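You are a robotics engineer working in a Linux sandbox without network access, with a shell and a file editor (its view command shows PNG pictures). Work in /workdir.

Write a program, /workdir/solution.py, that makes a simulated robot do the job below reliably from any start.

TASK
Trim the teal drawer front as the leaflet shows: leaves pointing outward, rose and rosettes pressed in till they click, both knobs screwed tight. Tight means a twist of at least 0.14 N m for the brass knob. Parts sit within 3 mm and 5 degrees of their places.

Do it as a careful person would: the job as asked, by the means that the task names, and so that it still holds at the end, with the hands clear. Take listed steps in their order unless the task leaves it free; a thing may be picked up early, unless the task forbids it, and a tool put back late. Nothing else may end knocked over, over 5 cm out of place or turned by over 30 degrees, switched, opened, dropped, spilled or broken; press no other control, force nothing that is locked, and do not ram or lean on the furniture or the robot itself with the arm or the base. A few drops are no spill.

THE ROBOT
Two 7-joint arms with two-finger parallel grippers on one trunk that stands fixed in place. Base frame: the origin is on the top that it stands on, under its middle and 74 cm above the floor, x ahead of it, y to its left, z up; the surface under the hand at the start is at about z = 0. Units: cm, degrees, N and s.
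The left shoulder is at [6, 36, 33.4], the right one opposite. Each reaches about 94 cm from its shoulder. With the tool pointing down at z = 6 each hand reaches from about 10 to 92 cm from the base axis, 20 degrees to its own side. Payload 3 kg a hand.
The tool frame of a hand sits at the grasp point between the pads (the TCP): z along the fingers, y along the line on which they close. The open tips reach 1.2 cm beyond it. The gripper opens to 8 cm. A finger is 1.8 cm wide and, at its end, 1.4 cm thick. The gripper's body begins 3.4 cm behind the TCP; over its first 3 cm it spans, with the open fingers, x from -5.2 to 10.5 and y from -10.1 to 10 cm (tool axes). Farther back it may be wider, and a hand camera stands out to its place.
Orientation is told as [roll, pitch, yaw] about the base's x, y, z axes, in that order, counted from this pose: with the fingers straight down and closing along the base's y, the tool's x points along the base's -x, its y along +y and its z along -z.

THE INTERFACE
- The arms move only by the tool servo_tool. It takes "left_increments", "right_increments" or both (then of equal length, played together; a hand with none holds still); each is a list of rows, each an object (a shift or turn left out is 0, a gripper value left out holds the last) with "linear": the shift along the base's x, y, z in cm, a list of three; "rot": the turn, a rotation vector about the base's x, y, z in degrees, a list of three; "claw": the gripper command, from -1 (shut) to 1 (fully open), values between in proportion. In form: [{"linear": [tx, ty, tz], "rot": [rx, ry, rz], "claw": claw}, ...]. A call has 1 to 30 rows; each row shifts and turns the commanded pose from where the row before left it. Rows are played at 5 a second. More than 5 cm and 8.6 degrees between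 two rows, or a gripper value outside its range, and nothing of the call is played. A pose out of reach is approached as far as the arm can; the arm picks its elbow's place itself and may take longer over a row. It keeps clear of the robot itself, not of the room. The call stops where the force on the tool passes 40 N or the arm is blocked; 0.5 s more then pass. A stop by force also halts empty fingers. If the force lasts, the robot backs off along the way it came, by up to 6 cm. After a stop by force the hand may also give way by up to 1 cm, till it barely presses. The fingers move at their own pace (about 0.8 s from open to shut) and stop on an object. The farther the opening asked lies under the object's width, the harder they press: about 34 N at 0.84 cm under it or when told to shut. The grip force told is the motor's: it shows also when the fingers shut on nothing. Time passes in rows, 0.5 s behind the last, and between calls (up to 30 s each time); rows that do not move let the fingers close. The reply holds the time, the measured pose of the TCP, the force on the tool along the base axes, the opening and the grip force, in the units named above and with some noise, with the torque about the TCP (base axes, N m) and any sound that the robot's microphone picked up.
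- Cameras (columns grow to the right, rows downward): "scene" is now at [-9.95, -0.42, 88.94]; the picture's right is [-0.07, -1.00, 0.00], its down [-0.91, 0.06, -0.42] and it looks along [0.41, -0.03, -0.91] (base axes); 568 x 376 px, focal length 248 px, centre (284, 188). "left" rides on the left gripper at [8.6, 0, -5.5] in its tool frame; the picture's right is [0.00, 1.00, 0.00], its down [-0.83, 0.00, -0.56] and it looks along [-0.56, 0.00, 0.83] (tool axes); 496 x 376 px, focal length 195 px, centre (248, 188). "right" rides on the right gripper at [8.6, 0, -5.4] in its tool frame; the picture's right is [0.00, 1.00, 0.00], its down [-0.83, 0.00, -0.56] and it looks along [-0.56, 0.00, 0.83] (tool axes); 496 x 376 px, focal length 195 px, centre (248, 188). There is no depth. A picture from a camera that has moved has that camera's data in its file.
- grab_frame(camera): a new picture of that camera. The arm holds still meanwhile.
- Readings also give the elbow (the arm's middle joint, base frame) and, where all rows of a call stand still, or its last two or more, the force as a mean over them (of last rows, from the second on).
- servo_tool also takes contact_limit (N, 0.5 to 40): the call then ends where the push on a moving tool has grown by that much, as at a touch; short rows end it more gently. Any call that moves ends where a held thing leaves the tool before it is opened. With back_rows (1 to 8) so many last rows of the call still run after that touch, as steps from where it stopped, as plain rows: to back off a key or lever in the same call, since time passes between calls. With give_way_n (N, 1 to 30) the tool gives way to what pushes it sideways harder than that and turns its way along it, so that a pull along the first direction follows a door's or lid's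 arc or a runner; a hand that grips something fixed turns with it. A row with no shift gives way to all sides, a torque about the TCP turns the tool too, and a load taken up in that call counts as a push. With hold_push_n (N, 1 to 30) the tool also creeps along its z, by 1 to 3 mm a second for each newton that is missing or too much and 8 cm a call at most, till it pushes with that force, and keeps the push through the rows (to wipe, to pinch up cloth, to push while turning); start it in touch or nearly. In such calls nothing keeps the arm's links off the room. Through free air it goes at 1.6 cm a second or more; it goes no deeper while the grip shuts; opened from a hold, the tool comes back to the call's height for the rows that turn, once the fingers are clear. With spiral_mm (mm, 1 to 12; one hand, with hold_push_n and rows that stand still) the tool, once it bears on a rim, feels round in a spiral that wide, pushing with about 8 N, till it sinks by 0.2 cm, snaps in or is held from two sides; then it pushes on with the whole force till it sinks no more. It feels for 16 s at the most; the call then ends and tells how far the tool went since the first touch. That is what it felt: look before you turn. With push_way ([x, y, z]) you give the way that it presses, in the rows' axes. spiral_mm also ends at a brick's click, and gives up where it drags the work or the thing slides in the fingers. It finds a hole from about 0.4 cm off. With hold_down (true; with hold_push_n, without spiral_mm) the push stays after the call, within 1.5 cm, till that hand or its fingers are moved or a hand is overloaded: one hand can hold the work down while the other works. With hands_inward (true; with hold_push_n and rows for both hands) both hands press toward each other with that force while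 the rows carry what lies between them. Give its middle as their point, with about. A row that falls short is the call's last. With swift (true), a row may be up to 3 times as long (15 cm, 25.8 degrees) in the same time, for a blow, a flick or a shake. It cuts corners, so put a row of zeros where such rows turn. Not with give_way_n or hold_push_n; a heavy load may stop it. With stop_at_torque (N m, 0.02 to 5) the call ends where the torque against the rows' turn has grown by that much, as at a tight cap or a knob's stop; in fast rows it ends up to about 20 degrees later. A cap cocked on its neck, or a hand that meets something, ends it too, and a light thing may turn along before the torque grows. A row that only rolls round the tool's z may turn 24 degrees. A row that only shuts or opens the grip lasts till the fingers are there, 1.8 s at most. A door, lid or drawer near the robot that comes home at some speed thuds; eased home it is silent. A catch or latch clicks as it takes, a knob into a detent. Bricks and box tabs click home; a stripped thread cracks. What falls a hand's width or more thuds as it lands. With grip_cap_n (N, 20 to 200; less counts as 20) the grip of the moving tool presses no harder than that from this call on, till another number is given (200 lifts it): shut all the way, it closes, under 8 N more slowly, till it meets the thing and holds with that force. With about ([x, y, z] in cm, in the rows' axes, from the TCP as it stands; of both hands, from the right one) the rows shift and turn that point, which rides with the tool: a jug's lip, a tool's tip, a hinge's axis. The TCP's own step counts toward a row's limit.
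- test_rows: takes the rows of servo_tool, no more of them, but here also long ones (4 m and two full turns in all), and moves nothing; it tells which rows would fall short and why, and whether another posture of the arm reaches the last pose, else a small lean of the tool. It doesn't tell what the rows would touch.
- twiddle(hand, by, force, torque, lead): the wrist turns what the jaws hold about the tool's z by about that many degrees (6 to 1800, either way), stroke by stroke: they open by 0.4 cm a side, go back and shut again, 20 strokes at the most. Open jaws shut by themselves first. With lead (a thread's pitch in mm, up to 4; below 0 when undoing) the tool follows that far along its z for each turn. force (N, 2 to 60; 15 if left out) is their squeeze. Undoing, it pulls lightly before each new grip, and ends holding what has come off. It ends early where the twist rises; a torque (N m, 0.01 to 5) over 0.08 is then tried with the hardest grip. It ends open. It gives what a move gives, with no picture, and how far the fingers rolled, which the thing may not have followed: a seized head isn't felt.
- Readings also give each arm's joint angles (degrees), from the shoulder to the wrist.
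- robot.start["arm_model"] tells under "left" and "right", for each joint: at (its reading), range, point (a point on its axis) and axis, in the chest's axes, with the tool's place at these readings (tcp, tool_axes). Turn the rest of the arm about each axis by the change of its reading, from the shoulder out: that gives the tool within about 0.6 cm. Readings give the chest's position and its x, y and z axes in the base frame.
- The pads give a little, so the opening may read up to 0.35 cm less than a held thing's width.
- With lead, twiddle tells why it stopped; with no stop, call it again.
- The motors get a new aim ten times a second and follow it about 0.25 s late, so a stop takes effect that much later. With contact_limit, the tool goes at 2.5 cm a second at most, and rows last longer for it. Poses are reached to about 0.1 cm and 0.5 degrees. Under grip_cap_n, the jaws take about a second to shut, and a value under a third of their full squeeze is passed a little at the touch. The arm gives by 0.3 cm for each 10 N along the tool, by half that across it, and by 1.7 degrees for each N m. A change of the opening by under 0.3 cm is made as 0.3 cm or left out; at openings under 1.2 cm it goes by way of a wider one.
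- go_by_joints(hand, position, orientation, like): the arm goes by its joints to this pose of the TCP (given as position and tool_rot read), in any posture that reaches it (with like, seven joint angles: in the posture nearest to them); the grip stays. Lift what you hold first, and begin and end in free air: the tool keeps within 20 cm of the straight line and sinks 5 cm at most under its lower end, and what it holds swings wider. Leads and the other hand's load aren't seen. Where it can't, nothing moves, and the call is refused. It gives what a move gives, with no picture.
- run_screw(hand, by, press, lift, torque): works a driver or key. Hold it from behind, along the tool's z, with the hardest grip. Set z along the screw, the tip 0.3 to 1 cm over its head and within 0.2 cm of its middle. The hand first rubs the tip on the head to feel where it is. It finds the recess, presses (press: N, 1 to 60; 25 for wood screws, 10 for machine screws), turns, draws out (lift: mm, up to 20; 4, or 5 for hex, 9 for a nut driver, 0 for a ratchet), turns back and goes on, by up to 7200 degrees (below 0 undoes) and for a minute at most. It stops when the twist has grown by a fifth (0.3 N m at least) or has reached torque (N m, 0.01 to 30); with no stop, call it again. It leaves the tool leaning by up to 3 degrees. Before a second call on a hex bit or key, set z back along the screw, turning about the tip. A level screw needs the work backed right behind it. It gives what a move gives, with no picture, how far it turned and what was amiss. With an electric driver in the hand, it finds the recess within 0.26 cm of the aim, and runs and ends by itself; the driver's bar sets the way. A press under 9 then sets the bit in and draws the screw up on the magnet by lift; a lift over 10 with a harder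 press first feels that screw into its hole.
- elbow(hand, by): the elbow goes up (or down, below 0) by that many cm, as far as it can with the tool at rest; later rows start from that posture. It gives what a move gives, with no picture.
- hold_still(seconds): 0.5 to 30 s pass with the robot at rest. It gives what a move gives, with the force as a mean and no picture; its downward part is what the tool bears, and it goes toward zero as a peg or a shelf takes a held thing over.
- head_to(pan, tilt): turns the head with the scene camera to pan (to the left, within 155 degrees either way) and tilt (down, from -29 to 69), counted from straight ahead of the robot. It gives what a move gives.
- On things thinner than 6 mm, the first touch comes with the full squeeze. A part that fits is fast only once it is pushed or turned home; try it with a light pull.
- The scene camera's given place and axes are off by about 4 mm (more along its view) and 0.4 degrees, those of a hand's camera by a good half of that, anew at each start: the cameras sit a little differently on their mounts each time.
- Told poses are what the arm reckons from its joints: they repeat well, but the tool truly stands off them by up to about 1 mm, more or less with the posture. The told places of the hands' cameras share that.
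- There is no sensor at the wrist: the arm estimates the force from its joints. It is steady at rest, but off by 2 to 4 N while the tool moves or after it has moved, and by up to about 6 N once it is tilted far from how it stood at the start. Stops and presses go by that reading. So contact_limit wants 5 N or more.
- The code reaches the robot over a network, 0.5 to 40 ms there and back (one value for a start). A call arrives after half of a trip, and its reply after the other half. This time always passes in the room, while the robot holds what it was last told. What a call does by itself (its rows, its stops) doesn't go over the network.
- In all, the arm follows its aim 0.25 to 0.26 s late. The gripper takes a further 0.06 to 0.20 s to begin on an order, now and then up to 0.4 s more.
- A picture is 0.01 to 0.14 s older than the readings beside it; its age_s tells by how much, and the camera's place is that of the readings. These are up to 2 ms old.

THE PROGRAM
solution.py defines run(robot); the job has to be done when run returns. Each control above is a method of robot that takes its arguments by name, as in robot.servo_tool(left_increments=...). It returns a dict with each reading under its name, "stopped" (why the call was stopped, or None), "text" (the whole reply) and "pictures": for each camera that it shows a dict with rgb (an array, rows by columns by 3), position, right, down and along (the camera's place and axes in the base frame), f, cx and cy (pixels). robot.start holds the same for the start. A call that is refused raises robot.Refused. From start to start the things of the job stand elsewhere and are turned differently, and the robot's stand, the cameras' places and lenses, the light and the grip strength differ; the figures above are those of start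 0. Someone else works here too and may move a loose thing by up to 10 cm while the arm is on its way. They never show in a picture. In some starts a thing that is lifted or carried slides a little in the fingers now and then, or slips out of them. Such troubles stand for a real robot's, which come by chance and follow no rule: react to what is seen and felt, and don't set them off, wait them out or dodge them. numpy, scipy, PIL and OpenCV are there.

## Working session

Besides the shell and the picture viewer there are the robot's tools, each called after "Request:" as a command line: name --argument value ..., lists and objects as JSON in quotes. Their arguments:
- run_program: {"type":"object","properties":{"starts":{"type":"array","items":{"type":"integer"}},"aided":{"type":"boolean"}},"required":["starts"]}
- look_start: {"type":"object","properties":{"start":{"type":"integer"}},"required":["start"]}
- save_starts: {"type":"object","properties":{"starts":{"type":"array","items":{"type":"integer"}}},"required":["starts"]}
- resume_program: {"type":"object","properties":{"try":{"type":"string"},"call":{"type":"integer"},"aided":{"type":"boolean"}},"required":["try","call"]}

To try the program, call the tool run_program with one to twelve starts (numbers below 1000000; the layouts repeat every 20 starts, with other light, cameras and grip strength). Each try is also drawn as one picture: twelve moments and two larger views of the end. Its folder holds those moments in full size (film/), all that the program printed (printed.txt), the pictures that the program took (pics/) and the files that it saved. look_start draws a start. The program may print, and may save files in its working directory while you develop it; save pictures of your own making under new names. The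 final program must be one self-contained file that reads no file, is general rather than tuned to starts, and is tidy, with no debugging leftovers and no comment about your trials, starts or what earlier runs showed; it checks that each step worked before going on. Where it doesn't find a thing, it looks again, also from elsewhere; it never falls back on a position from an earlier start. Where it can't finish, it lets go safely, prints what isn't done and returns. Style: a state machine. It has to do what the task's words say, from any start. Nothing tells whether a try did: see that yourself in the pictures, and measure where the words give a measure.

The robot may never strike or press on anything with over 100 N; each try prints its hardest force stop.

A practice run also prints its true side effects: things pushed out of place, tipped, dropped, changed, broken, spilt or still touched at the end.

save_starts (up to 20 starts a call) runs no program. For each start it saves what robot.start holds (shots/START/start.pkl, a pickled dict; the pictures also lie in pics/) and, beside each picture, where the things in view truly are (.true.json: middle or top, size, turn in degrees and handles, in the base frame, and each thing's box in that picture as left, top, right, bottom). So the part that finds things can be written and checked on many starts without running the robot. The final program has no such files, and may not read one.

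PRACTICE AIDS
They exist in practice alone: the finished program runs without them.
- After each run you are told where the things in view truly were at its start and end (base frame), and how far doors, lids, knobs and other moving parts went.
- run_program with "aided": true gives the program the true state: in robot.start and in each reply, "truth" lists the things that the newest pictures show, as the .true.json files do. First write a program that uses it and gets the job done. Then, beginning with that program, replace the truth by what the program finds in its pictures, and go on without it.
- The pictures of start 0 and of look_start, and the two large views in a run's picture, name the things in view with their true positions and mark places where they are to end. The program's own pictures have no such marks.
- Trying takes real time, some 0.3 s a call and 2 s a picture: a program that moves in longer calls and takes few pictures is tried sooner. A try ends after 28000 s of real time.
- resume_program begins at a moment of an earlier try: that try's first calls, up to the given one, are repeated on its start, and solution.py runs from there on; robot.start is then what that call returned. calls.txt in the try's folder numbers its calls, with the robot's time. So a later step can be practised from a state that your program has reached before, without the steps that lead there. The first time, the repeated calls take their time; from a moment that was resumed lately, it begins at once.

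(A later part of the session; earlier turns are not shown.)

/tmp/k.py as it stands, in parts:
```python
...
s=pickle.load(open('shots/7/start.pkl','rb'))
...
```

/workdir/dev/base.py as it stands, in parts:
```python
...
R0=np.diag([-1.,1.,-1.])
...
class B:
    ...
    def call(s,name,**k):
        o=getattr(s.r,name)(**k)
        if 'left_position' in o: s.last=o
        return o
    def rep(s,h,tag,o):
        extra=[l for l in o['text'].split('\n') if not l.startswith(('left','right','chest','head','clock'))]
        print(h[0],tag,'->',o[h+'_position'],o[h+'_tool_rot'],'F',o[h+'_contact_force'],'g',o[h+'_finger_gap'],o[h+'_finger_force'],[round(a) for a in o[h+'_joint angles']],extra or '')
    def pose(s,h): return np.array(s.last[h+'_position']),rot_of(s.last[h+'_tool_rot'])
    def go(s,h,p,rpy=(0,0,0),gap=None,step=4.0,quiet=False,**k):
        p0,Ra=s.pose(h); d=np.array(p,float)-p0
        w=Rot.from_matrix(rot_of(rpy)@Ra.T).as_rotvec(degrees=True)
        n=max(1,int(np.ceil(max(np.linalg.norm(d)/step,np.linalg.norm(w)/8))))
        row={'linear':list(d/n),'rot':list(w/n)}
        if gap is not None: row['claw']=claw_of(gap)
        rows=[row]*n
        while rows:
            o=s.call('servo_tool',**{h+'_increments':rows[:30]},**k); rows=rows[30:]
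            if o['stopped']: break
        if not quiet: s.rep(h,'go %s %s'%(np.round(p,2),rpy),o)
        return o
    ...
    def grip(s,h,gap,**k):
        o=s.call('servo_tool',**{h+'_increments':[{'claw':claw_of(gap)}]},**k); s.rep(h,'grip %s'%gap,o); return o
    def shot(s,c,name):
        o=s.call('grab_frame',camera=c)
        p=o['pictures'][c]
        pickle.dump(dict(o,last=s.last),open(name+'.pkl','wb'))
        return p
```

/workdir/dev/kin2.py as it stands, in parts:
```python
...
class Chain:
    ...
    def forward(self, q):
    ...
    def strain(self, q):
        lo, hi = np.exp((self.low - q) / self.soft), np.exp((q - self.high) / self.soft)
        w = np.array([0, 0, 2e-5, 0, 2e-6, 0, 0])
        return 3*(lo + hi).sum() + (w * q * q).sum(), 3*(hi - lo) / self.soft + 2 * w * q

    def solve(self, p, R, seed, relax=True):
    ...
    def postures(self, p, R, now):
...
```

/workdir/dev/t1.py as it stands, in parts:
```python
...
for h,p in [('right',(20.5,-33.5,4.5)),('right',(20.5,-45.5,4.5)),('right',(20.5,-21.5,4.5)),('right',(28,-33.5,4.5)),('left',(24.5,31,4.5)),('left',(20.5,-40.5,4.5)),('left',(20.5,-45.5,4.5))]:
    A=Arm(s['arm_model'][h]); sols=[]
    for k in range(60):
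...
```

```bash
cd /workdir; cat > dev/exp.py <<'EOF'
def lean(yaw,tilt=0):
    return Rot.from_euler('ZY',[yaw,-tilt],degrees=True).as_matrix()@R0
def rpy(R): return [float(a) for a in Rot.from_matrix(R@R0).as_euler('xyz',degrees=True)]
HANDPTS=np.array([[0,0,3],[10.5,2,-3.4],[10.5,-2,-3.4],[3,10,-3.4],[-3,10,-3.4],[3,-10,-3.4],[-3,-10,-3.4],[8,0,2],[-8,0,2]])
class E(B):
    def __init__(s,robot):
        super().__init__(robot)
        s.C={h:Chain(robot.start['arm_model'][h],np.array([0,0,33.4])) for h in ('left','right')}
    def q(s,h): return np.array(s.last[h+'_joint angles'])
    def travel(s,h,p,R):
        C=s.C[h]; q0=s.q(h); p=np.array(p,float)
        S=C.postures(p,R,None)
        q=C.solve(p,R,q0)
        if q is not None: S.append(q)
        def info(q):
            low=99;xm=0
            for t in np.linspace(0,1,15):
                a,b,_,_=C.forward(q0+(q-q0)*t); P=a+HANDPTS@b.T; low=min(low,P[:,2].min()); xm=max(xm,P[:,0].max())
            return low,xm
        def cost(q): return C.strain(q)[0]+np.abs(q-q0).max()/300+max(0,abs(q[1])-35)/20+max(0,8-info(q)[0])
        S.sort(key=cost)
        for q in S[:3]:
            try:
                t=s.last['clock']
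                o=s.call('go_by_joints',hand=h,position=list(p),orientation=rpy(R),like=[float(a) for a in q])
                s.rep(h,'joints %s %s dq %.0f dt %.1f low,x %s'%(np.round(p,1),np.round(q).astype(int),np.abs(q-q0).max(),o['clock']-t,np.round(info(q),1)),o); return True
            except s.r.Refused as e: print('refused',p,np.round(q),e)
        print('NO POSTURE',p)
        return False
    def mv(s,h,p,R,**k): return s.go(h,p,np.round(rpy(R),2),**k)
    def fin(s,h,p,R,**k): s.mv(h,p,R,quiet=True,**k); return s.mv(h,p,R)
    def truth(s,o,name,near):
        T=[t for t in o.get('truth',[]) if name in t['name']]
        if T:
            t=min(T,key=lambda t:np.linalg.norm(np.array(t['centre'][:2])-near[:2])); print('    TRUTH',t)
    def pick(s,h,xy,R,width,z,tag):
        s.grip(h,width+1.4)
        if not s.travel(h,[*xy,13],R): return False
        s.mv(h,[*xy,8.5],R,step=1,quiet=True); s.shot(h,tag+'_a')
        s.fin(h,[*xy,z+1.8],R,step=1); s.shot(h,tag+'_b')
        s.mv(h,[*xy,z],R,step=.5,contact_limit=10)
        s.grip(h,0); s.shot(h,tag+'_c')
        s.mv(h,[*xy,z+1.5],R,step=.3,quiet=True)
        s.mv(h,[*xy,z+4],R,step=1); s.shot(h,tag+'_d')
        s.mv(h,[*xy,13],R,step=1)
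        return True
EOF
cat dev/base.py dev/kin2.py dev/exp.py > solution.py; cat >> solution.py <<'EOF'
def run(robot):
    b=E(robot); h='right'; F=np.array([26,-2.5])
    b.travel('left',(40,45,25),lean(0))
    b.travel(h,(40,-25,25),lean(0))
    # rose, with capture test
    R=lean(-100)
    b.pick(h,(28,-33.5),R,4.6,4.1,'rose')
    b.travel(h,[*F,13],R)
    b.fin(h,[*F,8],R); b.shot(h,'rose_e')
    for d in [(0,0),(.05,0),(.1,0),(.15,0),(.2,0),(0,.1),(0,-.1),(-.1,0)]:
        b.fin(h,[*(F+d),5.8],R,step=.5)
        b.mv(h,[*(F+d),4.7],R,step=.1,contact_limit=5)
    b.mv(h,[*F,5.8],R); b.shot(h,'rose_f')
    b.fin(h,[*(F+(.25,0)),5.8],R)
    b.mv(h,[*(F+(.25,0)),4.7],R,step=.1,contact_limit=5)
    o=b.call('servo_tool',right_increments=[{}]*5,hold_push_n=20,spiral_mm=4); b.rep(h,'spiral',o)
    b.grip(h,6); o=b.call('grab_frame',camera=h); b.truth(o,'rose',F)
    b.mv(h,[*F,13],R)
    # first rosette
    R=lean(180)
    b.pick(h,(28,-26.5),R,3,4.1,'ros1')
    P=F+(6,10)
    b.travel(h,[*P,13],R)
    b.fin(h,[*P,8],R); b.shot(h,'ros1_e')
    b.fin(h,[*P,5.8],R,step=.5)
    for lim in (5,8,8,8,8):
        o=b.mv(h,[*P,4.0],R,step=.1,contact_limit=lim)
    b.grip(h,4.4); o=b.call('grab_frame',camera=h); b.truth(o,'rosette',P)
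    b.mv(h,[*P,13],R)
    # leaned picks
    for xy,yaw,P,tag in [((20.5,-33.5),190,F+(-6,-10),'ros2'),((20.5,-40.5),165,F+(6,-10),'ros3')]:
        R=lean(yaw,17)
        if b.pick(h,xy,R,3,4.25,tag):
            b.travel(h,[*P,13],R)
            b.fin(h,[*P,9],R); b.shot(h,tag+'_e')
            b.fin(h,[*P,5.95],R,step=.5)
            o=b.mv(h,[*P,4.0],R,step=.1,contact_limit=5)
            o=b.call('servo_tool',right_increments=[{}]*5,hold_push_n=25,spiral_mm=4,push_way=[0,0,-1]); b.rep(h,'spiral',o)
            b.grip(h,4.4); o=b.call('grab_frame',camera=h); b.truth(o,'rosette',P)
            b.mv(h,[*P,13],R)
    # knob
    R=lean(180); P=F+(0,15.2)
    b.pick(h,(35.5,-26.5),R,3,5.3,'knob')
    b.travel(h,[*P,13],R)
    b.fin(h,[*P,9.5],R); b.shot(h,'knob_e')
    b.fin(h,[*P,7.1],R,step=.5); b.shot(h,'knob_f')
    o=b.mv(h,[*P,5.0],R,step=.1,contact_limit=6)
    for k in range(4):
        o=b.call('twiddle',hand=h,by=720,lead=1.0,torque=0.2); b.rep(h,'twiddle',o)
        o=b.call('grab_frame',camera=h); b.truth(o,'knob',P)
EOF
```

```text
(no output)
```

Request:
run_program --starts '[0]' --aided true

```text
start 0: the program ran to its end; ended at 416 s after 168 calls; force stops 0; side effects: none; picture: runs/007_start0/film.png
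truly, at the start (base frame, cm): long beaded moulding middle [28.5, 36.0, 3.0], turned 0.0 degrees; long beaded moulding middle [28.5, 31.0, 3.0], turned 0.0 degrees; short beaded moulding middle [24.5, 26.0, 3.0], turned 0.0 degrees; short beaded moulding middle [24.5, 21.0, 3.0], turned 0.0 degrees; cast leaf middle [35.4, 26.0, 2.9], turned 0.0 degrees; cast leaf middle [35.4, 21.0, 2.9], turned 0.0 degrees; small cast rosette middle [20.5, -26.5, 3.3], turned -90.0 degrees; small cast rosette middle [20.5, -33.5, 3.3], turned -90.0 degrees; small cast rosette middle [28.0, -26.5, 3.3], turned -90.0 degrees; large cast rose middle [28.0, -33.5, 3.6], turned -90.0 degrees; brass knob middle [35.5, -26.5, 3.9], turned -90.0 degrees; brass knob middle [35.5, -33.5, 3.9], turned -90.0 degrees; drawer front leaflet middle [61.5, -2.8, 13.3], turned -90.0 degrees; trim carrying board middle [32.5, -2.5, 1.4], turned -90.0 degrees; drawer front middle [26.0, -2.5, 2.4], turned -90.0 degrees
truly, at the end (base frame, cm): long beaded moulding middle [28.5, 36.0, 3.0], turned 0.0 degrees; long beaded moulding middle [28.5, 31.0, 3.0], turned 0.0 degrees; short beaded moulding middle [24.5, 26.0, 3.0], turned 0.0 degrees; short beaded moulding middle [24.5, 21.0, 3.0], turned 0.0 degrees; cast leaf middle [35.4, 26.0, 2.9], turned 0.0 degrees; cast leaf middle [35.4, 21.0, 2.9], turned 0.0 degrees; small cast rosette middle [20.5, -26.5, 3.3], turned -90.0 degrees; small cast rosette middle [20.5, -33.5, 3.3], turned -90.0 degrees; small cast rosette middle [20.5, -40.5, 3.3], turned -90.0 degrees; small cast rosette middle [30.3, -6.6, 4.7], turned -89.0 degrees; large cast rose middle [26.5, -7.2, 5.0], turned -91.0 degrees; brass knob middle [26.1, 12.6, 4.5], turned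 -83.0 degrees; drawer front middle [26.0, -2.6, 2.4], turned -90.0 degrees; trim carrying board middle [32.5, -2.5, 1.4], turned -90.0 degrees; drawer front leaflet middle [61.5, -2.8, 13.3], turned -90.0 degrees
-2.4, 0.9] g 4.38 0.1 [-27, 9, 32, 167, -44, 6, -131] 
r grip 0 -> [35.56, -26.52, 5.35] [-0.5, 0.0, 180.0] F [2.3, -2.5, 1.4] g 2.87 33.8 [-27, 9, 32, 167, -45, 6, -131] 
r go [ 35.5 -26.5   9.3] [  0.   0. 180.] -> [35.47, -26.39, 9.32] [0.2, 0.1, -180.0] F [0.8, -3.6, 0.0] g 2.87 34.5 [-38, -9, 65, 170, 31, 15, -182] 
r go [ 35.5 -26.5  13. ] [  0.   0. 180.] -> [35.53, -26.57, 13.0] [0.2, 0.1, 179.9] F [-0.9, 0.4, -1.1] g 2.87 34.2 [-27, -22, 56, 170, 40, 28, -189] 
r joints [26.  12.7 13. ] [  50   16   17  132   -9   33 -106] dq 83 dt 3.2 low,x [10.  47.1] -> [25.93, 12.72, 12.96] [0.1, 0.0, -179.9] F [2.4, -2.3, 0.8] g 2.87 33.8 [50, 16, 18, 132, -9, 33, -106] 
r go [26.  12.7  9.5] [  0.   0. 180.] -> [26.08, 12.71, 9.51] [0.1, 0.0, -179.9] F [1.2, -1.6, -0.7] g 2.87 33.7 [50, 21, 16, 132, -12, 29, -104] 
r go [26.  12.7  7.1] [  0.   0. 180.] -> [25.95, 12.69, 7.05] [0.2, -0.1, -179.9] F [-1.5, 0.4, 2.2] g 2.87 34.0 [51, 24, 15, 131, -14, 26, -102] 
r go [26.  12.7  5. ] [  0.   0. 180.] -> [26.03, 12.7, 6.58] [0.1, -0.1, -179.9] F [-0.9, -0.5, 3.4] g 2.87 34.1 [52, 25, 15, 131, -14, 25, -102] ["stopped in row 8 (right hand): the force on the tool changed by as much as was asked; the commanded pose now lies on the row's line, as far along as the tool got"]
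r twiddle -> [26.03, 12.66, 6.4] [0.0, 0.4, -0.2] F [1.5, 0.9, -0.5] g 4.51 0.0 [73, 24, -5, 131, 6, 24, 64] ['fingers rolled: 720.0', 'strokes: 5']
    TRUTH {'name': 'brass knob', 'centre': [26.1, 12.6, 4.9], 'size': [3.0, 3.0, 4.2], 'yaw': -90.0, 'tilt': 0, 'foot_top_z': [2.8, 7.0]}
r twiddle -> [26.14, 12.64, 6.12] [0.9, 0.8, -0.4] F [0.0, -0.7, -0.8] g 4.51 0.1 [71, 25, -4, 132, 6, 23, 63] ['fingers rolled: 720.0', 'strokes: 5']
    TRUTH {'name': 'brass knob', 'centre': [26.1, 12.6, 4.7], 'size': [3.0, 3.0, 4.2], 'yaw': -90.0, 'tilt': 0, 'foot_top_z': [2.6, 6.8]}
r twiddle -> [26.17, 12.65, 6.01] [1.1, 0.6, -0.5] F [2.1, -2.2, 0.2] g 4.48 0.2 [71, 25, -3, 132, 6, 23, 63] ['fingers rolled: 720.0', 'strokes: 5']
    TRUTH {'name': 'brass knob', 'centre': [26.1, 12.6, 4.5], 'size': [3.0, 3.0, 4.2], 'yaw': -80.0, 'tilt': 0, 'foot_top_z': [2.4, 6.6]}
r twiddle -> [26.16, 12.64, 6.0] [1.0, 0.6, -3.5] F [0.5, -1.0, -0.4] g 4.48 0.1 [72, 25, -4, 132, 6, 23, 66] ['fingers rolled: 2.0', 'strokes: 2', 'stopped: the twist at the wrist rose to the torque asked for']
    TRUTH {'name': 'brass knob', 'centre': [26.1, 12.6, 4.5], 'size': [3.0, 3.0, 4.2], 'yaw': -83.0, 'tilt': 0, 'foot_top_z': [2.4, 6.6]}
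```

```bash
cd /workdir; d=$(ls -d runs/*/ | tail -1); sed -e "s/the force on the tool changed by as much as was asked; the commanded pose now lies on the row's line, as far along as the tool got/TOUCH/; s/ (right hand)//; s/  */ /g" $d/printed.txt | cut -c1-520 | head -86
```

```text
l joints [40. 45. 25.] [ -9 -29 -7 160 -4 48 -12] dq 54 dt 2.5 low,x [22. 72.3] -> [39.96, 45.02, 25.0] [0.0, -0.1, 0.1] F [-1.7, -2.0, 0.4] g 8.01 0.1 [-8, -29, -7, 160, -4, 48, -11] 
r joints [ 40. -25. 25.] [ 9 -28 10 159 6 48 13] dq 8 dt 1.0 low,x [22. 53.2] -> [40.01, -24.99, 25.03] [-0.1, -0.2, 0.0] F [0.5, -1.2, 0.0] g 8.01 0.0 [9, -28, 10, 159, 6, 48, 14] 
r grip 6.0 -> [40.02, -25.0, 25.03] [0.0, -0.1, 0.0] F [0.5, -1.1, 0.0] g 5.98 0.0 [9, -28, 10, 159, 6, 48, 13] 
r joints [ 28. -33.5 13. ] [ 94 -15 -76 160 147 -28 -32] dq 141 dt 4.1 low,x [10. 54.6] -> [27.92, -33.48, 12.96] [0.2, 0.0, -100.2] F [2.0, -2.8, 1.2] g 5.98 0.1 [94, -16, -76, 160, 145, -28, -29] 
r go [ 28. -33.5 5.9] [ 0. 0. -100.] -> [28.0, -33.53, 5.91] [-0.2, -0.3, -100.1] F [0.7, -0.6, 2.2] g 5.98 0.0 [147, -15, -124, 164, 121, -15, 1] 
r go [ 28. -33.5 4.1] [ 0. 0. -100.] -> [28.0, -33.57, 4.08] [0.1, 0.3, -99.8] F [0.6, 1.0, -0.6] g 5.98 0.1 [140, -20, -117, 174, 79, -18, 42] 
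r grip 0 -> [28.01, -33.57, 4.07] [0.2, 0.3, -99.7] F [0.1, 1.5, -0.4] g 4.38 33.3 [140, -21, -117, 174, 79, -18, 42] 
r go [ 28. -33.5 8.1] [ 0. 0. -100.] -> [27.97, -33.46, 8.14] [-0.1, -0.2, -100.2] F [2.1, -0.4, -0.3] g 4.38 33.7 [122, -21, -99, 165, 118, -24, 2] 
r go [ 28. -33.5 13. ] [ 0. 0. -100.] -> [28.05, -33.5, 12.96] [0.0, -0.2, -99.7] F [0.4, -0.6, -0.6] g 4.38 34.0 [98, -23, -77, 162, 134, -32, -17] 
refused [26. -2.5 13. ] [ 138. -14. -85. 157. -31. 28. -179.] it found no way there; nothing moved
refused [26. -2.5 13. ] [-23. -68. 91. 151. 80. 71. 108.] it found no way there; nothing moved
NO POSTURE [26. -2.5 13. ]
r go [26. -2.5 8. ] [ 0. 0. -100.] -> [26.75, -15.27, 10.13] [0.0, 0.5, -99.9] F [-1.8, -2.4, -1.6] g 4.38 34.0 [164, -27, -107, 150, 126, -33, 24] 
r go [26. -2.5 5.8] [ 0. 0. -100.] -> [26.73, -14.82, 10.05] [-0.1, 1.5, -99.8] F [1.2, -2.1, -1.8] g 4.38 34.1 [164, -28, -106, 150, 125, -32, 26] 
r go [26. -2.5 4.7] [ 0. 0. -100.] -> [26.39, -13.38, 9.51] [-0.4, 3.9, -100.0] F [0.9, -0.6, 1.0] g 4.38 33.6 [164, -31, -104, 152, 118, -32, 34] 
r go [26.05 -2.5 5.8 ] [ 0. 0. -100.] -> [26.34, -13.04, 9.48] [-0.4, 4.4, -100.0] F [-0.6, -3.2, 1.7] g 4.38 34.1 [164, -32, -103, 152, 116, -32, 36] 
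r go [26.05 -2.5 4.7 ] [ 0. 0. -100.] -> [26.26, -12.28, 9.27] [-1.0, 5.3, -100.0] F [1.4, -2.0, 0.9] g 4.38 34.2 [164, -34, -103, 152, 114, -33, 38] 
r go [26.1 -2.5 5.8] [ 0. 0. -100.] -> [26.28, -12.13, 9.23] [-1.0, 5.3, -100.0] F [0.5, -0.7, -0.2] g 4.38 33.4 [164, -34, -103, 151, 114, -33, 38] 
r go [26.1 -2.5 4.7] [ 0. 0. -100.] -> [26.33, -11.51, 9.04] [-1.7, 6.7, -100.1] F [1.4, -1.7, -0.2] g 4.38 34.7 [164, -35, -103, 152, 112, -32, 39] 
r go [26.15 -2.5 5.8 ] [ 0. 0. -100.] -> [26.36, -11.33, 9.0] [-1.7, 6.7, -100.1] F [0.5, -2.1, 1.9] g 4.38 33.6 [164, -36, -103, 151, 111, -33, 40] 
r go [26.15 -2.5 4.7 ] [ 0. 0. -100.] -> [26.68, -8.79, 8.59] [-3.2, 11.1, -99.9] F [0.5, -1.4, 1.1] g 4.38 34.2 [164, -40, -102, 151, 104, -32, 45] 
r go [26.2 -2.5 5.8] [ 0. 0. -100.] -> [26.67, -8.79, 8.59] [-3.2, 11.1, -99.9] F [0.5, -1.5, 1.0] g 4.38 33.9 [164, -40, -102, 151, 104, -32, 45] 
r go [26.2 -2.5 4.7] [ 0. 0. -100.] -> [26.65, -8.38, 8.21] [-4.1, 11.5, -100.4] F [1.5, -1.9, 0.4] g 4.38 34.1 [164, -42, -103, 150, 103, -33, 46] 
r go [26. -2.4 5.8] [ 0. 0. -100.] -> [26.65, -8.38, 8.21] [-4.1, 11.5, -100.4] F [1.4, -2.0, 0.3] g 4.38 34.2 [164, -42, -103, 150, 103, -33, 46] 
r go [26. -2.4 4.7] [ 0. 0. -100.] -> [26.7, -7.99, 8.04] [-4.7, 11.9, -100.5] F [-1.3, -1.3, 0.4] g 4.38 34.1 [164, -43, -103, 150, 102, -33, 46] 
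r go [26. -2.6 5.8] [ 0. 0. -100.] -> [26.7, -8.11, 8.04] [-4.7, 11.9, -100.5] F [-1.1, -2.3, 0.6] g 4.38 34.2 [164, -43, -103, 150, 102, -33, 46] 
r go [26. -2.6 4.7] [ 0. 0. -100.] -> [26.69, -8.17, 7.9] [-4.7, 11.9, -100.5] F [1.4, -0.2, 1.5] g 4.38 33.7 [164, -43, -103, 150, 102, -32, 46] 
r go [25.9 -2.5 5.8] [ 0. 0. -100.] -> [26.69, -8.17, 7.9] [-4.7, 11.9, -100.5] F [1.5, -0.2, 1.4] g 4.38 33.8 [164, -43, -103, 150, 102, -32, 46] 
r go [25.9 -2.5 4.7] [ 0. 0. -100.] -> [26.69, -8.17, 7.9] [-4.7, 11.9, -100.5] F [1.5, -0.1, 1.5] g 4.38 33.4 [164, -43, -103, 150, 102, -32, 46] 
r go [26. -2.5 5.8] [ 0. 0. -100.] -> [26.69, -8.17, 7.9] [-4.7, 11.9, -100.5] F [1.5, -0.1, 1.4] g 4.38 34.2 [164, -43, -103, 150, 102, -32, 46] 
r go [26.25 -2.5 5.8 ] [ 0. 0. -100.] -> [26.69, -8.17, 7.9] [-4.7, 11.9, -100.5] F [1.5, -0.1, 1.5] g 4.38 34.1 [164, -43, -103, 150, 102, -32, 46] 
r go [26.25 -2.5 4.7 ] [ 0. 0. -100.] -> [26.69, -8.17, 7.9] [-4.7, 11.9, -100.5] F [1.5, 0.0, 1.4] g 4.38 34.1 [164, -43, -103, 150, 102, -32, 46] 
r spiral -> [26.7, -8.22, 7.58] [-4.8, 12.4, -100.6] F [1.0, -0.5, 1.9] g 4.38 33.7 [164, -42, -104, 151, 100, -31, 47] 
r grip 6 -> [26.7, -8.21, 7.57] [-4.8, 12.3, -100.5] F [-0.8, -1.5, 2.6] g 5.98 0.1 [164, -44, -103, 151, 99, -33, 48] 
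 TRUTH {'name': 'large cast rose', 'centre': [26.5, -7.2, 5.0], 'size': [4.6, 4.6, 3.4], 'yaw': -91.0, 'tilt': 21, 'foot_top_z': [2.4, 7.5]}
r go [26. -2.5 13. ] [ 0. 0. -100.] -> [26.7, -8.21, 7.57] [-4.8, 12.3, -100.5] F [-0.8, -1.5, 2.7] g 5.98 0.0 [164, -44, -103, 151, 99, -33, 48] 
r grip 4.4 -> [26.69, -8.21, 7.57] [-4.8, 12.3, -100.5] F [-0.8, -1.5, 2.5] g 4.38 0.0 [164, -44, -103, 151, 99, -33, 48] 
r joints [ 28. -26.5 13. ] [120 -15 -86 156 148 -29 63] dq 48 dt 2.0 low,x [ 3.9 39.7] -> [28.02, -26.52, 12.99] [0.1, 0.0, 180.0] F [2.0, 0.6, 2.7] g 4.38 0.0 [120, -16, -86, 156, 146, -29, 64] 
r go [ 28. -26.5 5.9] [ 0. 0. 180.] -> [28.03, -26.48, 5.89] [-0.2, 0.0, 179.8] F [-0.1, -1.0, 1.4] g 4.38 0.0 [163, -18, -125, 160, 122, -17, 94] 
r go [ 28. -26.5 4.1] [ 0. 0. 180.] -> [28.06, -26.52, 4.31] [-0.2, 0.0, 179.8] F [1.1, -1.9, 0.3] g 4.38 0.1 [165, -20, -125, 166, 99, -16, 119] 
r grip 0 -> [28.01, -26.48, 4.28] [0.2, -0.1, -180.0] F [1.5, -2.0, 0.6] g 2.76 34.2 [165, -21, -125, 165, 99, -17, 118] 
r go [ 28. -26.5 8.1] [ 0. 0. 180.] -> [28.02, -26.52, 8.14] [0.0, 0.1, 179.8] F [-0.4, -1.7, -1.3] g 2.76 33.9 [143, -21, -106, 161, 122, -24, 92] 
r go [ 28. -26.5 13. ] [ 0. 0. 180.] -> [28.01, -26.48, 12.96] [0.0, 0.1, -179.9] F [1.0, -1.5, -0.3] g 2.76 34.4 [120, -21, -84, 158, 136, -32, 76] 
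refused [32. 7.5 13. ] [ 35. 14. 23. 136. -10. 31. -113.] it found no way there; nothing moved
refused [32. 7.5 13. ] [ 62. 13. -3. 136. 1. 31. -122.] it found no way there; nothing moved
NO POSTURE [32. 7.5 13. ]
r go [32. 7.5 8. ] [ 0. 0. 180.] -> [29.24, -15.49, 11.34] [-0.8, 0.0, -179.9] F [-0.9, -3.9, 1.5] g 2.76 33.6 [164, -24, -112, 145, 136, -32, 89] 
r go [32. 7.5 5.8] [ 0. 0. 180.] -> [29.2, -14.6, 11.11] [-1.8, 0.7, -179.9] F [0.7, -2.9, 1.5] g 2.76 33.7 [164, -26, -110, 146, 132, -33, 95] 
r go [32. 7.5 4. ] [ 0. 0. 180.] -> [29.4, -11.58, 10.29] [-6.2, 0.9, -180.0] F [-1.3, -1.7, 1.2] g 2.76 33.5 [164, -32, -106, 146, 121, -32, 106] 
r go [32. 7.5 4. ] [ 0. 0. 180.] -> [29.59, -9.92, 9.86] [-8.6, 1.1, -180.0] F [0.7, -0.9, 0.9] g 2.76 33.8 [164, -36, -105, 146, 114, -33, 113] 
r go [32. 7.5 4. ] [ 0. 0. 180.] -> [29.8, -8.68, 9.61] [-10.6, 0.7, 179.9] F [2.2, -2.2, 1.1] g 2.76 34.1 [164, -37, -105, 145, 112, -32, 115] 
r go [32. 7.5 4. ] [ 0. 0. 180.] -> [30.08, -7.78, 9.41] [-12.2, 0.3, 179.9] F [0.8, -1.4, 1.1] g 2.76 33.9 [164, -39, -105, 145, 109, -32, 116] 
r go [32. 7.5 4. ] [ 0. 0. 180.] -> [30.29, -6.93, 9.36] [-13.7, -0.1, -179.6] F [1.7, -1.6, 0.7] g 2.76 34.0 [164, -41, -104, 144, 108, -32, 116] 
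r grip 4.4 -> [30.29, -6.93, 9.35] [-13.7, -0.1, -179.6] F [1.6, -1.6, 0.9] g 4.38 0.1 [164, -41, -104, 144, 108, -32, 116] 
 TRUTH {'name': 'small cast rosette', 'centre': [30.3, -6.5, 4.7], 'size': [3.0, 3.0, 2.7], 'yaw': -89.0, 'tilt': 0, 'foot_top_z': [3.3, 6.0]}
r go [32. 7.5 13. ] [ 0. 0. 180.] -> [30.3, -6.83, 9.43] [-13.7, -0.1, -179.6] F [1.6, -3.8, -1.3] g 4.38 0.0 [164, -41, -104, 144, 108, -33, 116] 
r grip 4.4 -> [30.29, -6.82, 9.38] [-13.7, -0.1, -179.6] F [1.9, -2.4, -0.8] g 4.38 0.0 [164, -41, -104, 144, 108, -32, 116] 
NO POSTURE [ 20.5 -33.5 13. ]
r grip 4.4 -> [30.29, -6.82, 9.38] [-13.7, -0.1, -179.6] F [1.9, -2.4, -0.8] g 4.38 0.0 [164, -41, -104, 144, 108, -32, 116] 
NO POSTURE [ 20.5 -40.5 13. ]
r grip 4.4 -> [30.29, -6.82, 9.38] [-13.7, -0.1, -179.6] F [1.9, -2.4, -0.8] g 4.38 0.0 [164, -41, -104, 144, 108, -32, 116] 
r joints [ 35.5 -26.5 13. ] [ -24 -20 52 170 37 27 -187] dq 303 dt 7.9 low,x [ 6.5 51.6] -> [35.49, -26.47, 12.98] [0.0, 0.0, -179.9] F [0.5, -0.2, 2.9] g 4.38 0.0 [-24, -21, 53, 170, 38, 28, -188] 
r go [ 35.5 -26.5 7.1] [ 0. 0. 180.] -> [35.45, -26.49, 7.09] [0.0, 0.0, 180.0] F [1.1, -0.8, 3.0] g 4.38 0.0 [-45, 3, 58, 171, -19, 8, -149] 
r go [ 35.5 -26.5 5.3] [ 0. 0. 180.] -> [35.57, -26.51, 5.36] [-0.5, 0.0, 180.0] F [1.9, -2.4, 0.9] g 4.38 0.1 [-27, 9, 32, 167, -44, 6, -131] 
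r grip 0 -> [35.56, -26.52, 5.35] [-0.5, 0.0, 180.0] F [2.3, -2.5, 1.4] g 2.87 33.8 [-27, 9, 32, 167, -45, 6, -131] 
r go [ 35.5 -26.5 9.3] [ 0. 0. 180.] -> [35.47, -26.39, 9.32] [0.2, 0.1, -180.0] F [0.8, -3.6, 0.0] g 2.87 34.5 [-38, -9, 65, 170, 31, 15, -182] 
r go [ 35.5 -26.5 13. ] [ 0. 0. 180.] -> [35.53, -26.57, 13.0] [0.2, 0.1, 179.9] F [-0.9, 0.4, -1.1] g 2.87 34.2 [-27, -22, 56, 170, 40, 28, -189] 
r joints [26. 12.7 13. ] [ 50 16 17 132 -9 33 -106] dq 83 dt 3.2 low,x [10. 47.1] -> [25.93, 12.72, 12.96] [0.1, 0.0, -179.9] F [2.4, -2.3, 0.8] g 2.87 33.8 [50, 16, 18, 132, -9, 33, -106] 
r go [26. 12.7 9.5] [ 0. 0. 180.] -> [26.08, 12.71, 9.51] [0.1, 0.0, -179.9] F [1.2, -1.6, -0.7] g 2.87 33.7 [50, 21, 16, 132, -12, 29, -104] 
r go [26. 12.7 7.1] [ 0. 0. 180.] -> [25.95, 12.69, 7.05] [0.2, -0.1, -179.9] F [-1.5, 0.4, 2.2] g 2.87 34.0 [51, 24, 15, 131, -14, 26, -102] 
r go [26. 12.7 5. ] [ 0. 0. 180.] -> [26.03, 12.7, 6.58] [0.1, -0.1, -179.9] F [-0.9, -0.5, 3.4] g 2.87 34.1 [52, 25, 15, 131, -14, 25, -102] ["stopped in row 8: TOUCH"]
r twiddle -> [26.03, 12.66, 6.4] [0.0, 0.4, -0.2] F [1.5, 0.9, -0.5] g 4.51 0.0 [73, 24, -5, 131, 6, 24, 64] ['fingers rolled: 720.0', 'strokes: 5']
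 TRUTH {'name': 'brass knob', 'centre': [26.1, 12.6, 4.9], 'size': [3.0, 3.0, 4.2], 'yaw': -90.0, 'tilt': 0, 'foot_top_z': [2.8, 7.0]}
r twiddle -> [26.14, 12.64, 6.12] [0.9, 0.8, -0.4] F [0.0, -0.7, -0.8] g 4.51 0.1 [71, 25, -4, 132, 6, 23, 63] ['fingers rolled: 720.0', 'strokes: 5']
 TRUTH {'name': 'brass knob', 'centre': [26.1, 12.6, 4.7], 'size': [3.0, 3.0, 4.2], 'yaw': -90.0, 'tilt': 0, 'foot_top_z': [2.6, 6.8]}
r twiddle -> [26.17, 12.65, 6.01] [1.1, 0.6, -0.5] F [2.1, -2.2, 0.2] g 4.48 0.2 [71, 25, -3, 132, 6, 23, 63] ['fingers rolled: 720.0', 'strokes: 5']
 TRUTH {'name': 'brass knob', 'centre': [26.1, 12.6, 4.5], 'size': [3.0, 3.0, 4.2], 'yaw': -80.0, 'tilt': 0, 'foot_top_z': [2.4, 6.6]}
r twiddle -> [26.16, 12.64, 6.0] [1.0, 0.6, -3.5] F [0.5, -1.0, -0.4] g 4.48 0.1 [72, 25, -4, 132, 6, 23, 66] ['fingers rolled: 2.0', 'strokes: 2', 'stopped: the twist at the wrist rose to the torque asked for']
 TRUTH {'name': 'brass knob', 'centre': [26.1, 12.6, 4.5], 'size': [3.0, 3.0, 4.2], 'yaw': -83.0, 'tilt': 0, 'foot_top_z': [2.4, 6.6]}
```

```bash
cd /workdir; cat dev/base.py dev/kin2.py dev/exp.py > /tmp/k.py; cat >> /tmp/k.py <<'EOF'
np.set_printoptions(precision=1,suppress=True,linewidth=150)
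s=pickle.load(open('shots/0/start.pkl','rb'))
C={h:Chain(s['arm_model'][h],np.array([0,0,33.4])) for h in ('left','right')}
BOX=np.array([[0,0,1.2],[10.5,2,-3.4],[10.5,-2,-3.4],[10.5,0,-8],[2,10,-3.4],[-2,10,-3.4],[2,-10,-3.4],[-2,-10,-3.4],[0,10,-9],[0,-10,-9],[-5.2,0,-5]])
def segd(P,a,b):
    t=np.clip((P-a)@(b-a)/((b-a)@(b-a)),0,1); return np.linalg.norm(P-a-t[...,None]*(b-a),axis=-1)
def ana(tag,h,a,b):
    a=np.array(a,float);b=np.array(b,float);c=C[h]
    p0=c.forward(a)[0];p1=c.forward(b)[0];dev=0;low=99;col=99;ax=99;tilt=0;fore=99
    for t in np.linspace(0,1,40):
        p,R,P,_=c.forward(a+(b-a)*t); dev=max(dev,segd(p,p0,p1));low=min(low,p[2]);H=p+BOX@R.T
        col=min(col,segd(H,P[0]*[1,1,0],P[0]).min()); ax=min(ax,segd(p-np.outer(np.linspace(0,24,7),R[:,2]),P[0]*[1,1,0],P[0]).min())
        fore=min(fore,segd(H,P[3],P[4]).min())
        tilt=max(tilt,np.degrees(np.arccos(-R[2,2])))
    print(tag,'dev %.1f sink %.1f box-col %.1f axis-col %.1f fore %.1f tilt %.0f'%(dev,min(p0[2],p1[2])-low,col,ax,fore,tilt))
ana('REF','right',[98,-23,-77,162,134,-32,-17],[138,-14,-85,157,-31,28,-179])
ana('REF','right',[98,-23,-77,162,134,-32,-17],[-23,-68,91,151,80,71,108])
ana('REF','right',[120,-21,-84,158,136,-32,76],[35,14,23,136,-10,31,-113])
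ana('REF','right',[120,-21,-84,158,136,-32,76],[62,13,-3,136,1,31,-122])
ana('REF','right',[20,-27,-3,159,-2,48,19],[62,-71,-72,170,-69,74,-38])
ana('REF','right',[20,-27,-3,159,-2,48,19],[-51,-71,72,170,69,74,-131])
ana('REF','right',[92,13,-96,160,-148,-25,56],[-42,-13,61,169,-147,-21,-42])
ana('REF','right',[92,13,-96,160,-148,-25,56],[108,-13,-61,168,147,-21,49])
ana('REF','left',[127,6,-104,160,-164,-23,7],[89,-80,-73,173,-71,82,-98])
ana('REF','left',[55,-26,-44,165,-29,38,-142],[85,-34,-84,167,-66,37,-117])
ana('ok ','left',[55,-26,-44,165,-29,38,-142],[-30,-15,59,170,37,21,-186])
ana('ok ','left',[127,6,-104,160,-164,-23,7],[-18,-77,71,173,70,79,-192])
ana('ok ','left',[-18,-77,71,173,70,79,-192],[109,14,-81,157,-144,-25,-5])
ana('ok ','right',[20,-27,-3,159,-2,48,19],[85,14,-90,160,-143,-24,51])
ana('ok ','right',[92,13,-96,160,-148,-25,56],[60,-4,-1,158,0,26,-121])
ana('ok ','right',[164,-41,-104,144,108,-32,116],[-24,-20,52,170,37,27,-187])
ana('ok ','right',[9,-28,10,159,6,48,13],[94,-15,-76,160,147,-28,-32])
ana('ok ','left',[14,-30,-4,161,-3,49,12],[77,14,-88,160,-144,-24,-45])
ana('ok ','left',[84,12,-94,159,-149,-25,-39],[112,14,-96,162,-144,-23,-18])
for q in ([-45,-67,84,174,81,67,-38],[85,-34,-84,167,-66,37,-117],[62,-71,-72,170,-69,74,-38],[-42,-13,61,169,-147,-21,-42],[138,-14,-85,157,-31,28,-179]): ana('pose','right',q,np.array(q)+.01)
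EOF
python3 /tmp/k.py; grep -n "go_by" runs/007_start0/calls.txt | head -3
```

```text
REF dev 15.7 sink 0.2 box-col 12.1 axis-col 22.3 fore 11.8 tilt 29
REF dev 37.0 sink 0.0 box-col 12.1 axis-col 22.3 fore 11.8 tilt 74
REF dev 20.1 sink 0.0 box-col 19.5 axis-col 24.2 fore 11.8 tilt 37
REF dev 18.9 sink 0.0 box-col 19.5 axis-col 24.2 fore 11.8 tilt 37
REF dev 6.8 sink 0.0 box-col 18.0 axis-col 28.1 fore 12.8 tilt 4
REF dev 5.2 sink 0.0 box-col 18.1 axis-col 28.1 fore 11.8 tilt 4
REF dev 3.4 sink 0.7 box-col 9.0 axis-col 16.9 fore 12.8 tilt 13
REF dev 27.6 sink 0.0 box-col 11.7 axis-col 17.6 fore 13.0 tilt 39
REF dev 10.9 sink 2.1 box-col 16.1 axis-col 20.2 fore 11.8 tilt 27
REF dev 0.5 sink 0.0 box-col 25.9 axis-col 30.7 fore 12.6 tilt 1
ok  dev 1.6 sink 0.0 box-col 26.5 axis-col 31.2 fore 14.4 tilt 3
ok  dev 16.2 sink 0.9 box-col 16.0 axis-col 20.5 fore 11.8 tilt 31
ok  dev 16.8 sink 0.5 box-col 17.3 axis-col 23.9 fore 11.8 tilt 29
ok  dev 10.3 sink 0.9 box-col 12.3 axis-col 22.4 fore 13.2 tilt 22
ok  dev 10.3 sink 1.7 box-col 11.7 axis-col 21.8 fore 11.8 tilt 18
ok  dev 26.8 sink 0.0 box-col 26.4 axis-col 31.2 fore 11.8 tilt 53
ok  dev 8.2 sink 0.0 box-col 11.8 axis-col 21.9 fore 12.8 tilt 42
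ok  dev 10.6 sink 0.9 box-col 17.0 axis-col 22.1 fore 12.8 tilt 22
ok  dev 0.6 sink 0.0 box-col 16.8 axis-col 21.2 fore 13.2 tilt 1
pose dev 0.0 sink 0.0 box-col 15.4 axis-col 26.0 fore 14.3 tilt 1
pose dev 0.0 sink 0.0 box-col 25.9 axis-col 30.7 fore 12.5 tilt 0
pose dev 0.0 sink 0.0 box-col 18.0 axis-col 28.1 fore 14.3 tilt 0
pose dev 0.0 sink 0.0 box-col 11.7 axis-col 16.9 fore 14.0 tilt 0
pose dev 0.0 sink 0.0 box-col 33.9 axis-col 38.7 fore 16.1 tilt 0
1:1 2.5 s go_by_joints
2:2 3.5 s go_by_joints
4:4 8.7 s go_by_joints
```

```bash
cd /workdir; python3 - <<'EOF'
s=open('/tmp/k.py').read()
i=s.index('def ana('); j=s.index("ana('REF'")
new='''def ana(tag,h,a,b):
    a=np.array(a,float);b=np.array(b,float);c=C[h]
    p0=c.forward(a)[0];p1=c.forward(b)[0];out=[]
    for t in np.linspace(0,1,40):
        p,R,P,A=c.forward(a+(b-a)*t)
        def d(X): return min(segd(X,P[0]*[1,1,0],P[0]).min()-7,segd(X,P[0]-6.5*A[1],P[0]+6.5*A[1]).min()-6.5,segd(X,P[0],P[2]).min()-6)
        f=(P[3]-P[4])/np.linalg.norm(P[3]-P[4])
        out.append([d(p-np.outer(np.linspace(8,24,7),R[:,2]))-4.5,d(p+BOX@R.T),d(P[4]+8.5*A[5]+np.outer([0,5,10,15],f))-4.5,d(P[4]-8.5*A[5]+np.outer([0,5,10,15],f))-4.5,-np.linalg.norm(p-p0-(p1-p0)*t), segd(P[3][None],np.array([-4,0,0.]),np.array([-10,0,90.]))[0]])
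    print(tag,h,'axis,box,bulge+,bulge-,dev,elbow-post',np.min(out,0))
'''
open('/tmp/k.py','w').write(s[:i]+new+s[j:])
EOF
python3 /tmp/k.py
```

```text
REF right axis,box,bulge+,bulge-,dev,elbow-post [  4.8   5.1   6.3  -1.  -16.2  42.6]
REF right axis,box,bulge+,bulge-,dev,elbow-post [  4.8   5.1  12.9   2.8 -38.8  20.1]
REF right axis,box,bulge+,bulge-,dev,elbow-post [  6.8  12.5  14.6   3.7 -21.1  34. ]
REF right axis,box,bulge+,bulge-,dev,elbow-post [  6.8  12.5  14.6   3.6 -20.   31.4]
REF right axis,box,bulge+,bulge-,dev,elbow-post [12.   8.5 -3.1 10.7 -6.8 39.6]
REF right axis,box,bulge+,bulge-,dev,elbow-post [12.   7.9 10.7 -3.1 -7.1  8.5]
REF right axis,box,bulge+,bulge-,dev,elbow-post [-0.   2.   3.4  8.8 -5.4 33. ]
REF right axis,box,bulge+,bulge-,dev,elbow-post [  0.5   4.7  -1.7  -3.3 -28.7  36.9]
REF left axis,box,bulge+,bulge-,dev,elbow-post [  2.7   9.1   9.2  -5.6 -12.6  36.1]
REF left axis,box,bulge+,bulge-,dev,elbow-post [14.  18.9 11.  -2.5 -1.1 48.4]
ok  left axis,box,bulge+,bulge-,dev,elbow-post [15.7 19.5  2.8  6.5 -3.9 31.3]
ok  left axis,box,bulge+,bulge-,dev,elbow-post [  3.4   9.   -4.1  -1.3 -20.8  23.5]
ok  left axis,box,bulge+,bulge-,dev,elbow-post [  6.9  10.3  -4.1   0.8 -19.7  23.5]
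ok  right axis,box,bulge+,bulge-,dev,elbow-post [  5.1   5.3   0.1  12.9 -11.7  37.2]
ok  right axis,box,bulge+,bulge-,dev,elbow-post [  4.4   4.7   0.1  12.7 -11.6  35.5]
ok  right axis,box,bulge+,bulge-,dev,elbow-post [ 16.   19.4   9.1   3.5 -26.8  29.9]
ok  right axis,box,bulge+,bulge-,dev,elbow-post [  4.6   4.8  12.6   2.1 -15.3  36.4]
ok  left axis,box,bulge+,bulge-,dev,elbow-post [  5.   10.   12.4  -0.1 -11.9  38.5]
ok  left axis,box,bulge+,bulge-,dev,elbow-post [ 3.8  9.8 12.2  3.7 -0.6 32.9]
pose right axis,box,bulge+,bulge-,dev,elbow-post [10.   8.4  8.8 -6.7 -0.  10. ]
pose right axis,box,bulge+,bulge-,dev,elbow-post [14.  18.9 -2.5 11.9 -0.  57.4]
pose right axis,box,bulge+,bulge-,dev,elbow-post [12.   8.5 -3.1 10.7 -0.  65.6]
pose right axis,box,bulge+,bulge-,dev,elbow-post [-0.   4.7  3.5  8.8 -0.  33. ]
pose right axis,box,bulge+,bulge-,dev,elbow-post [21.5 25.1  6.3 13.8 -0.  42.6]
```

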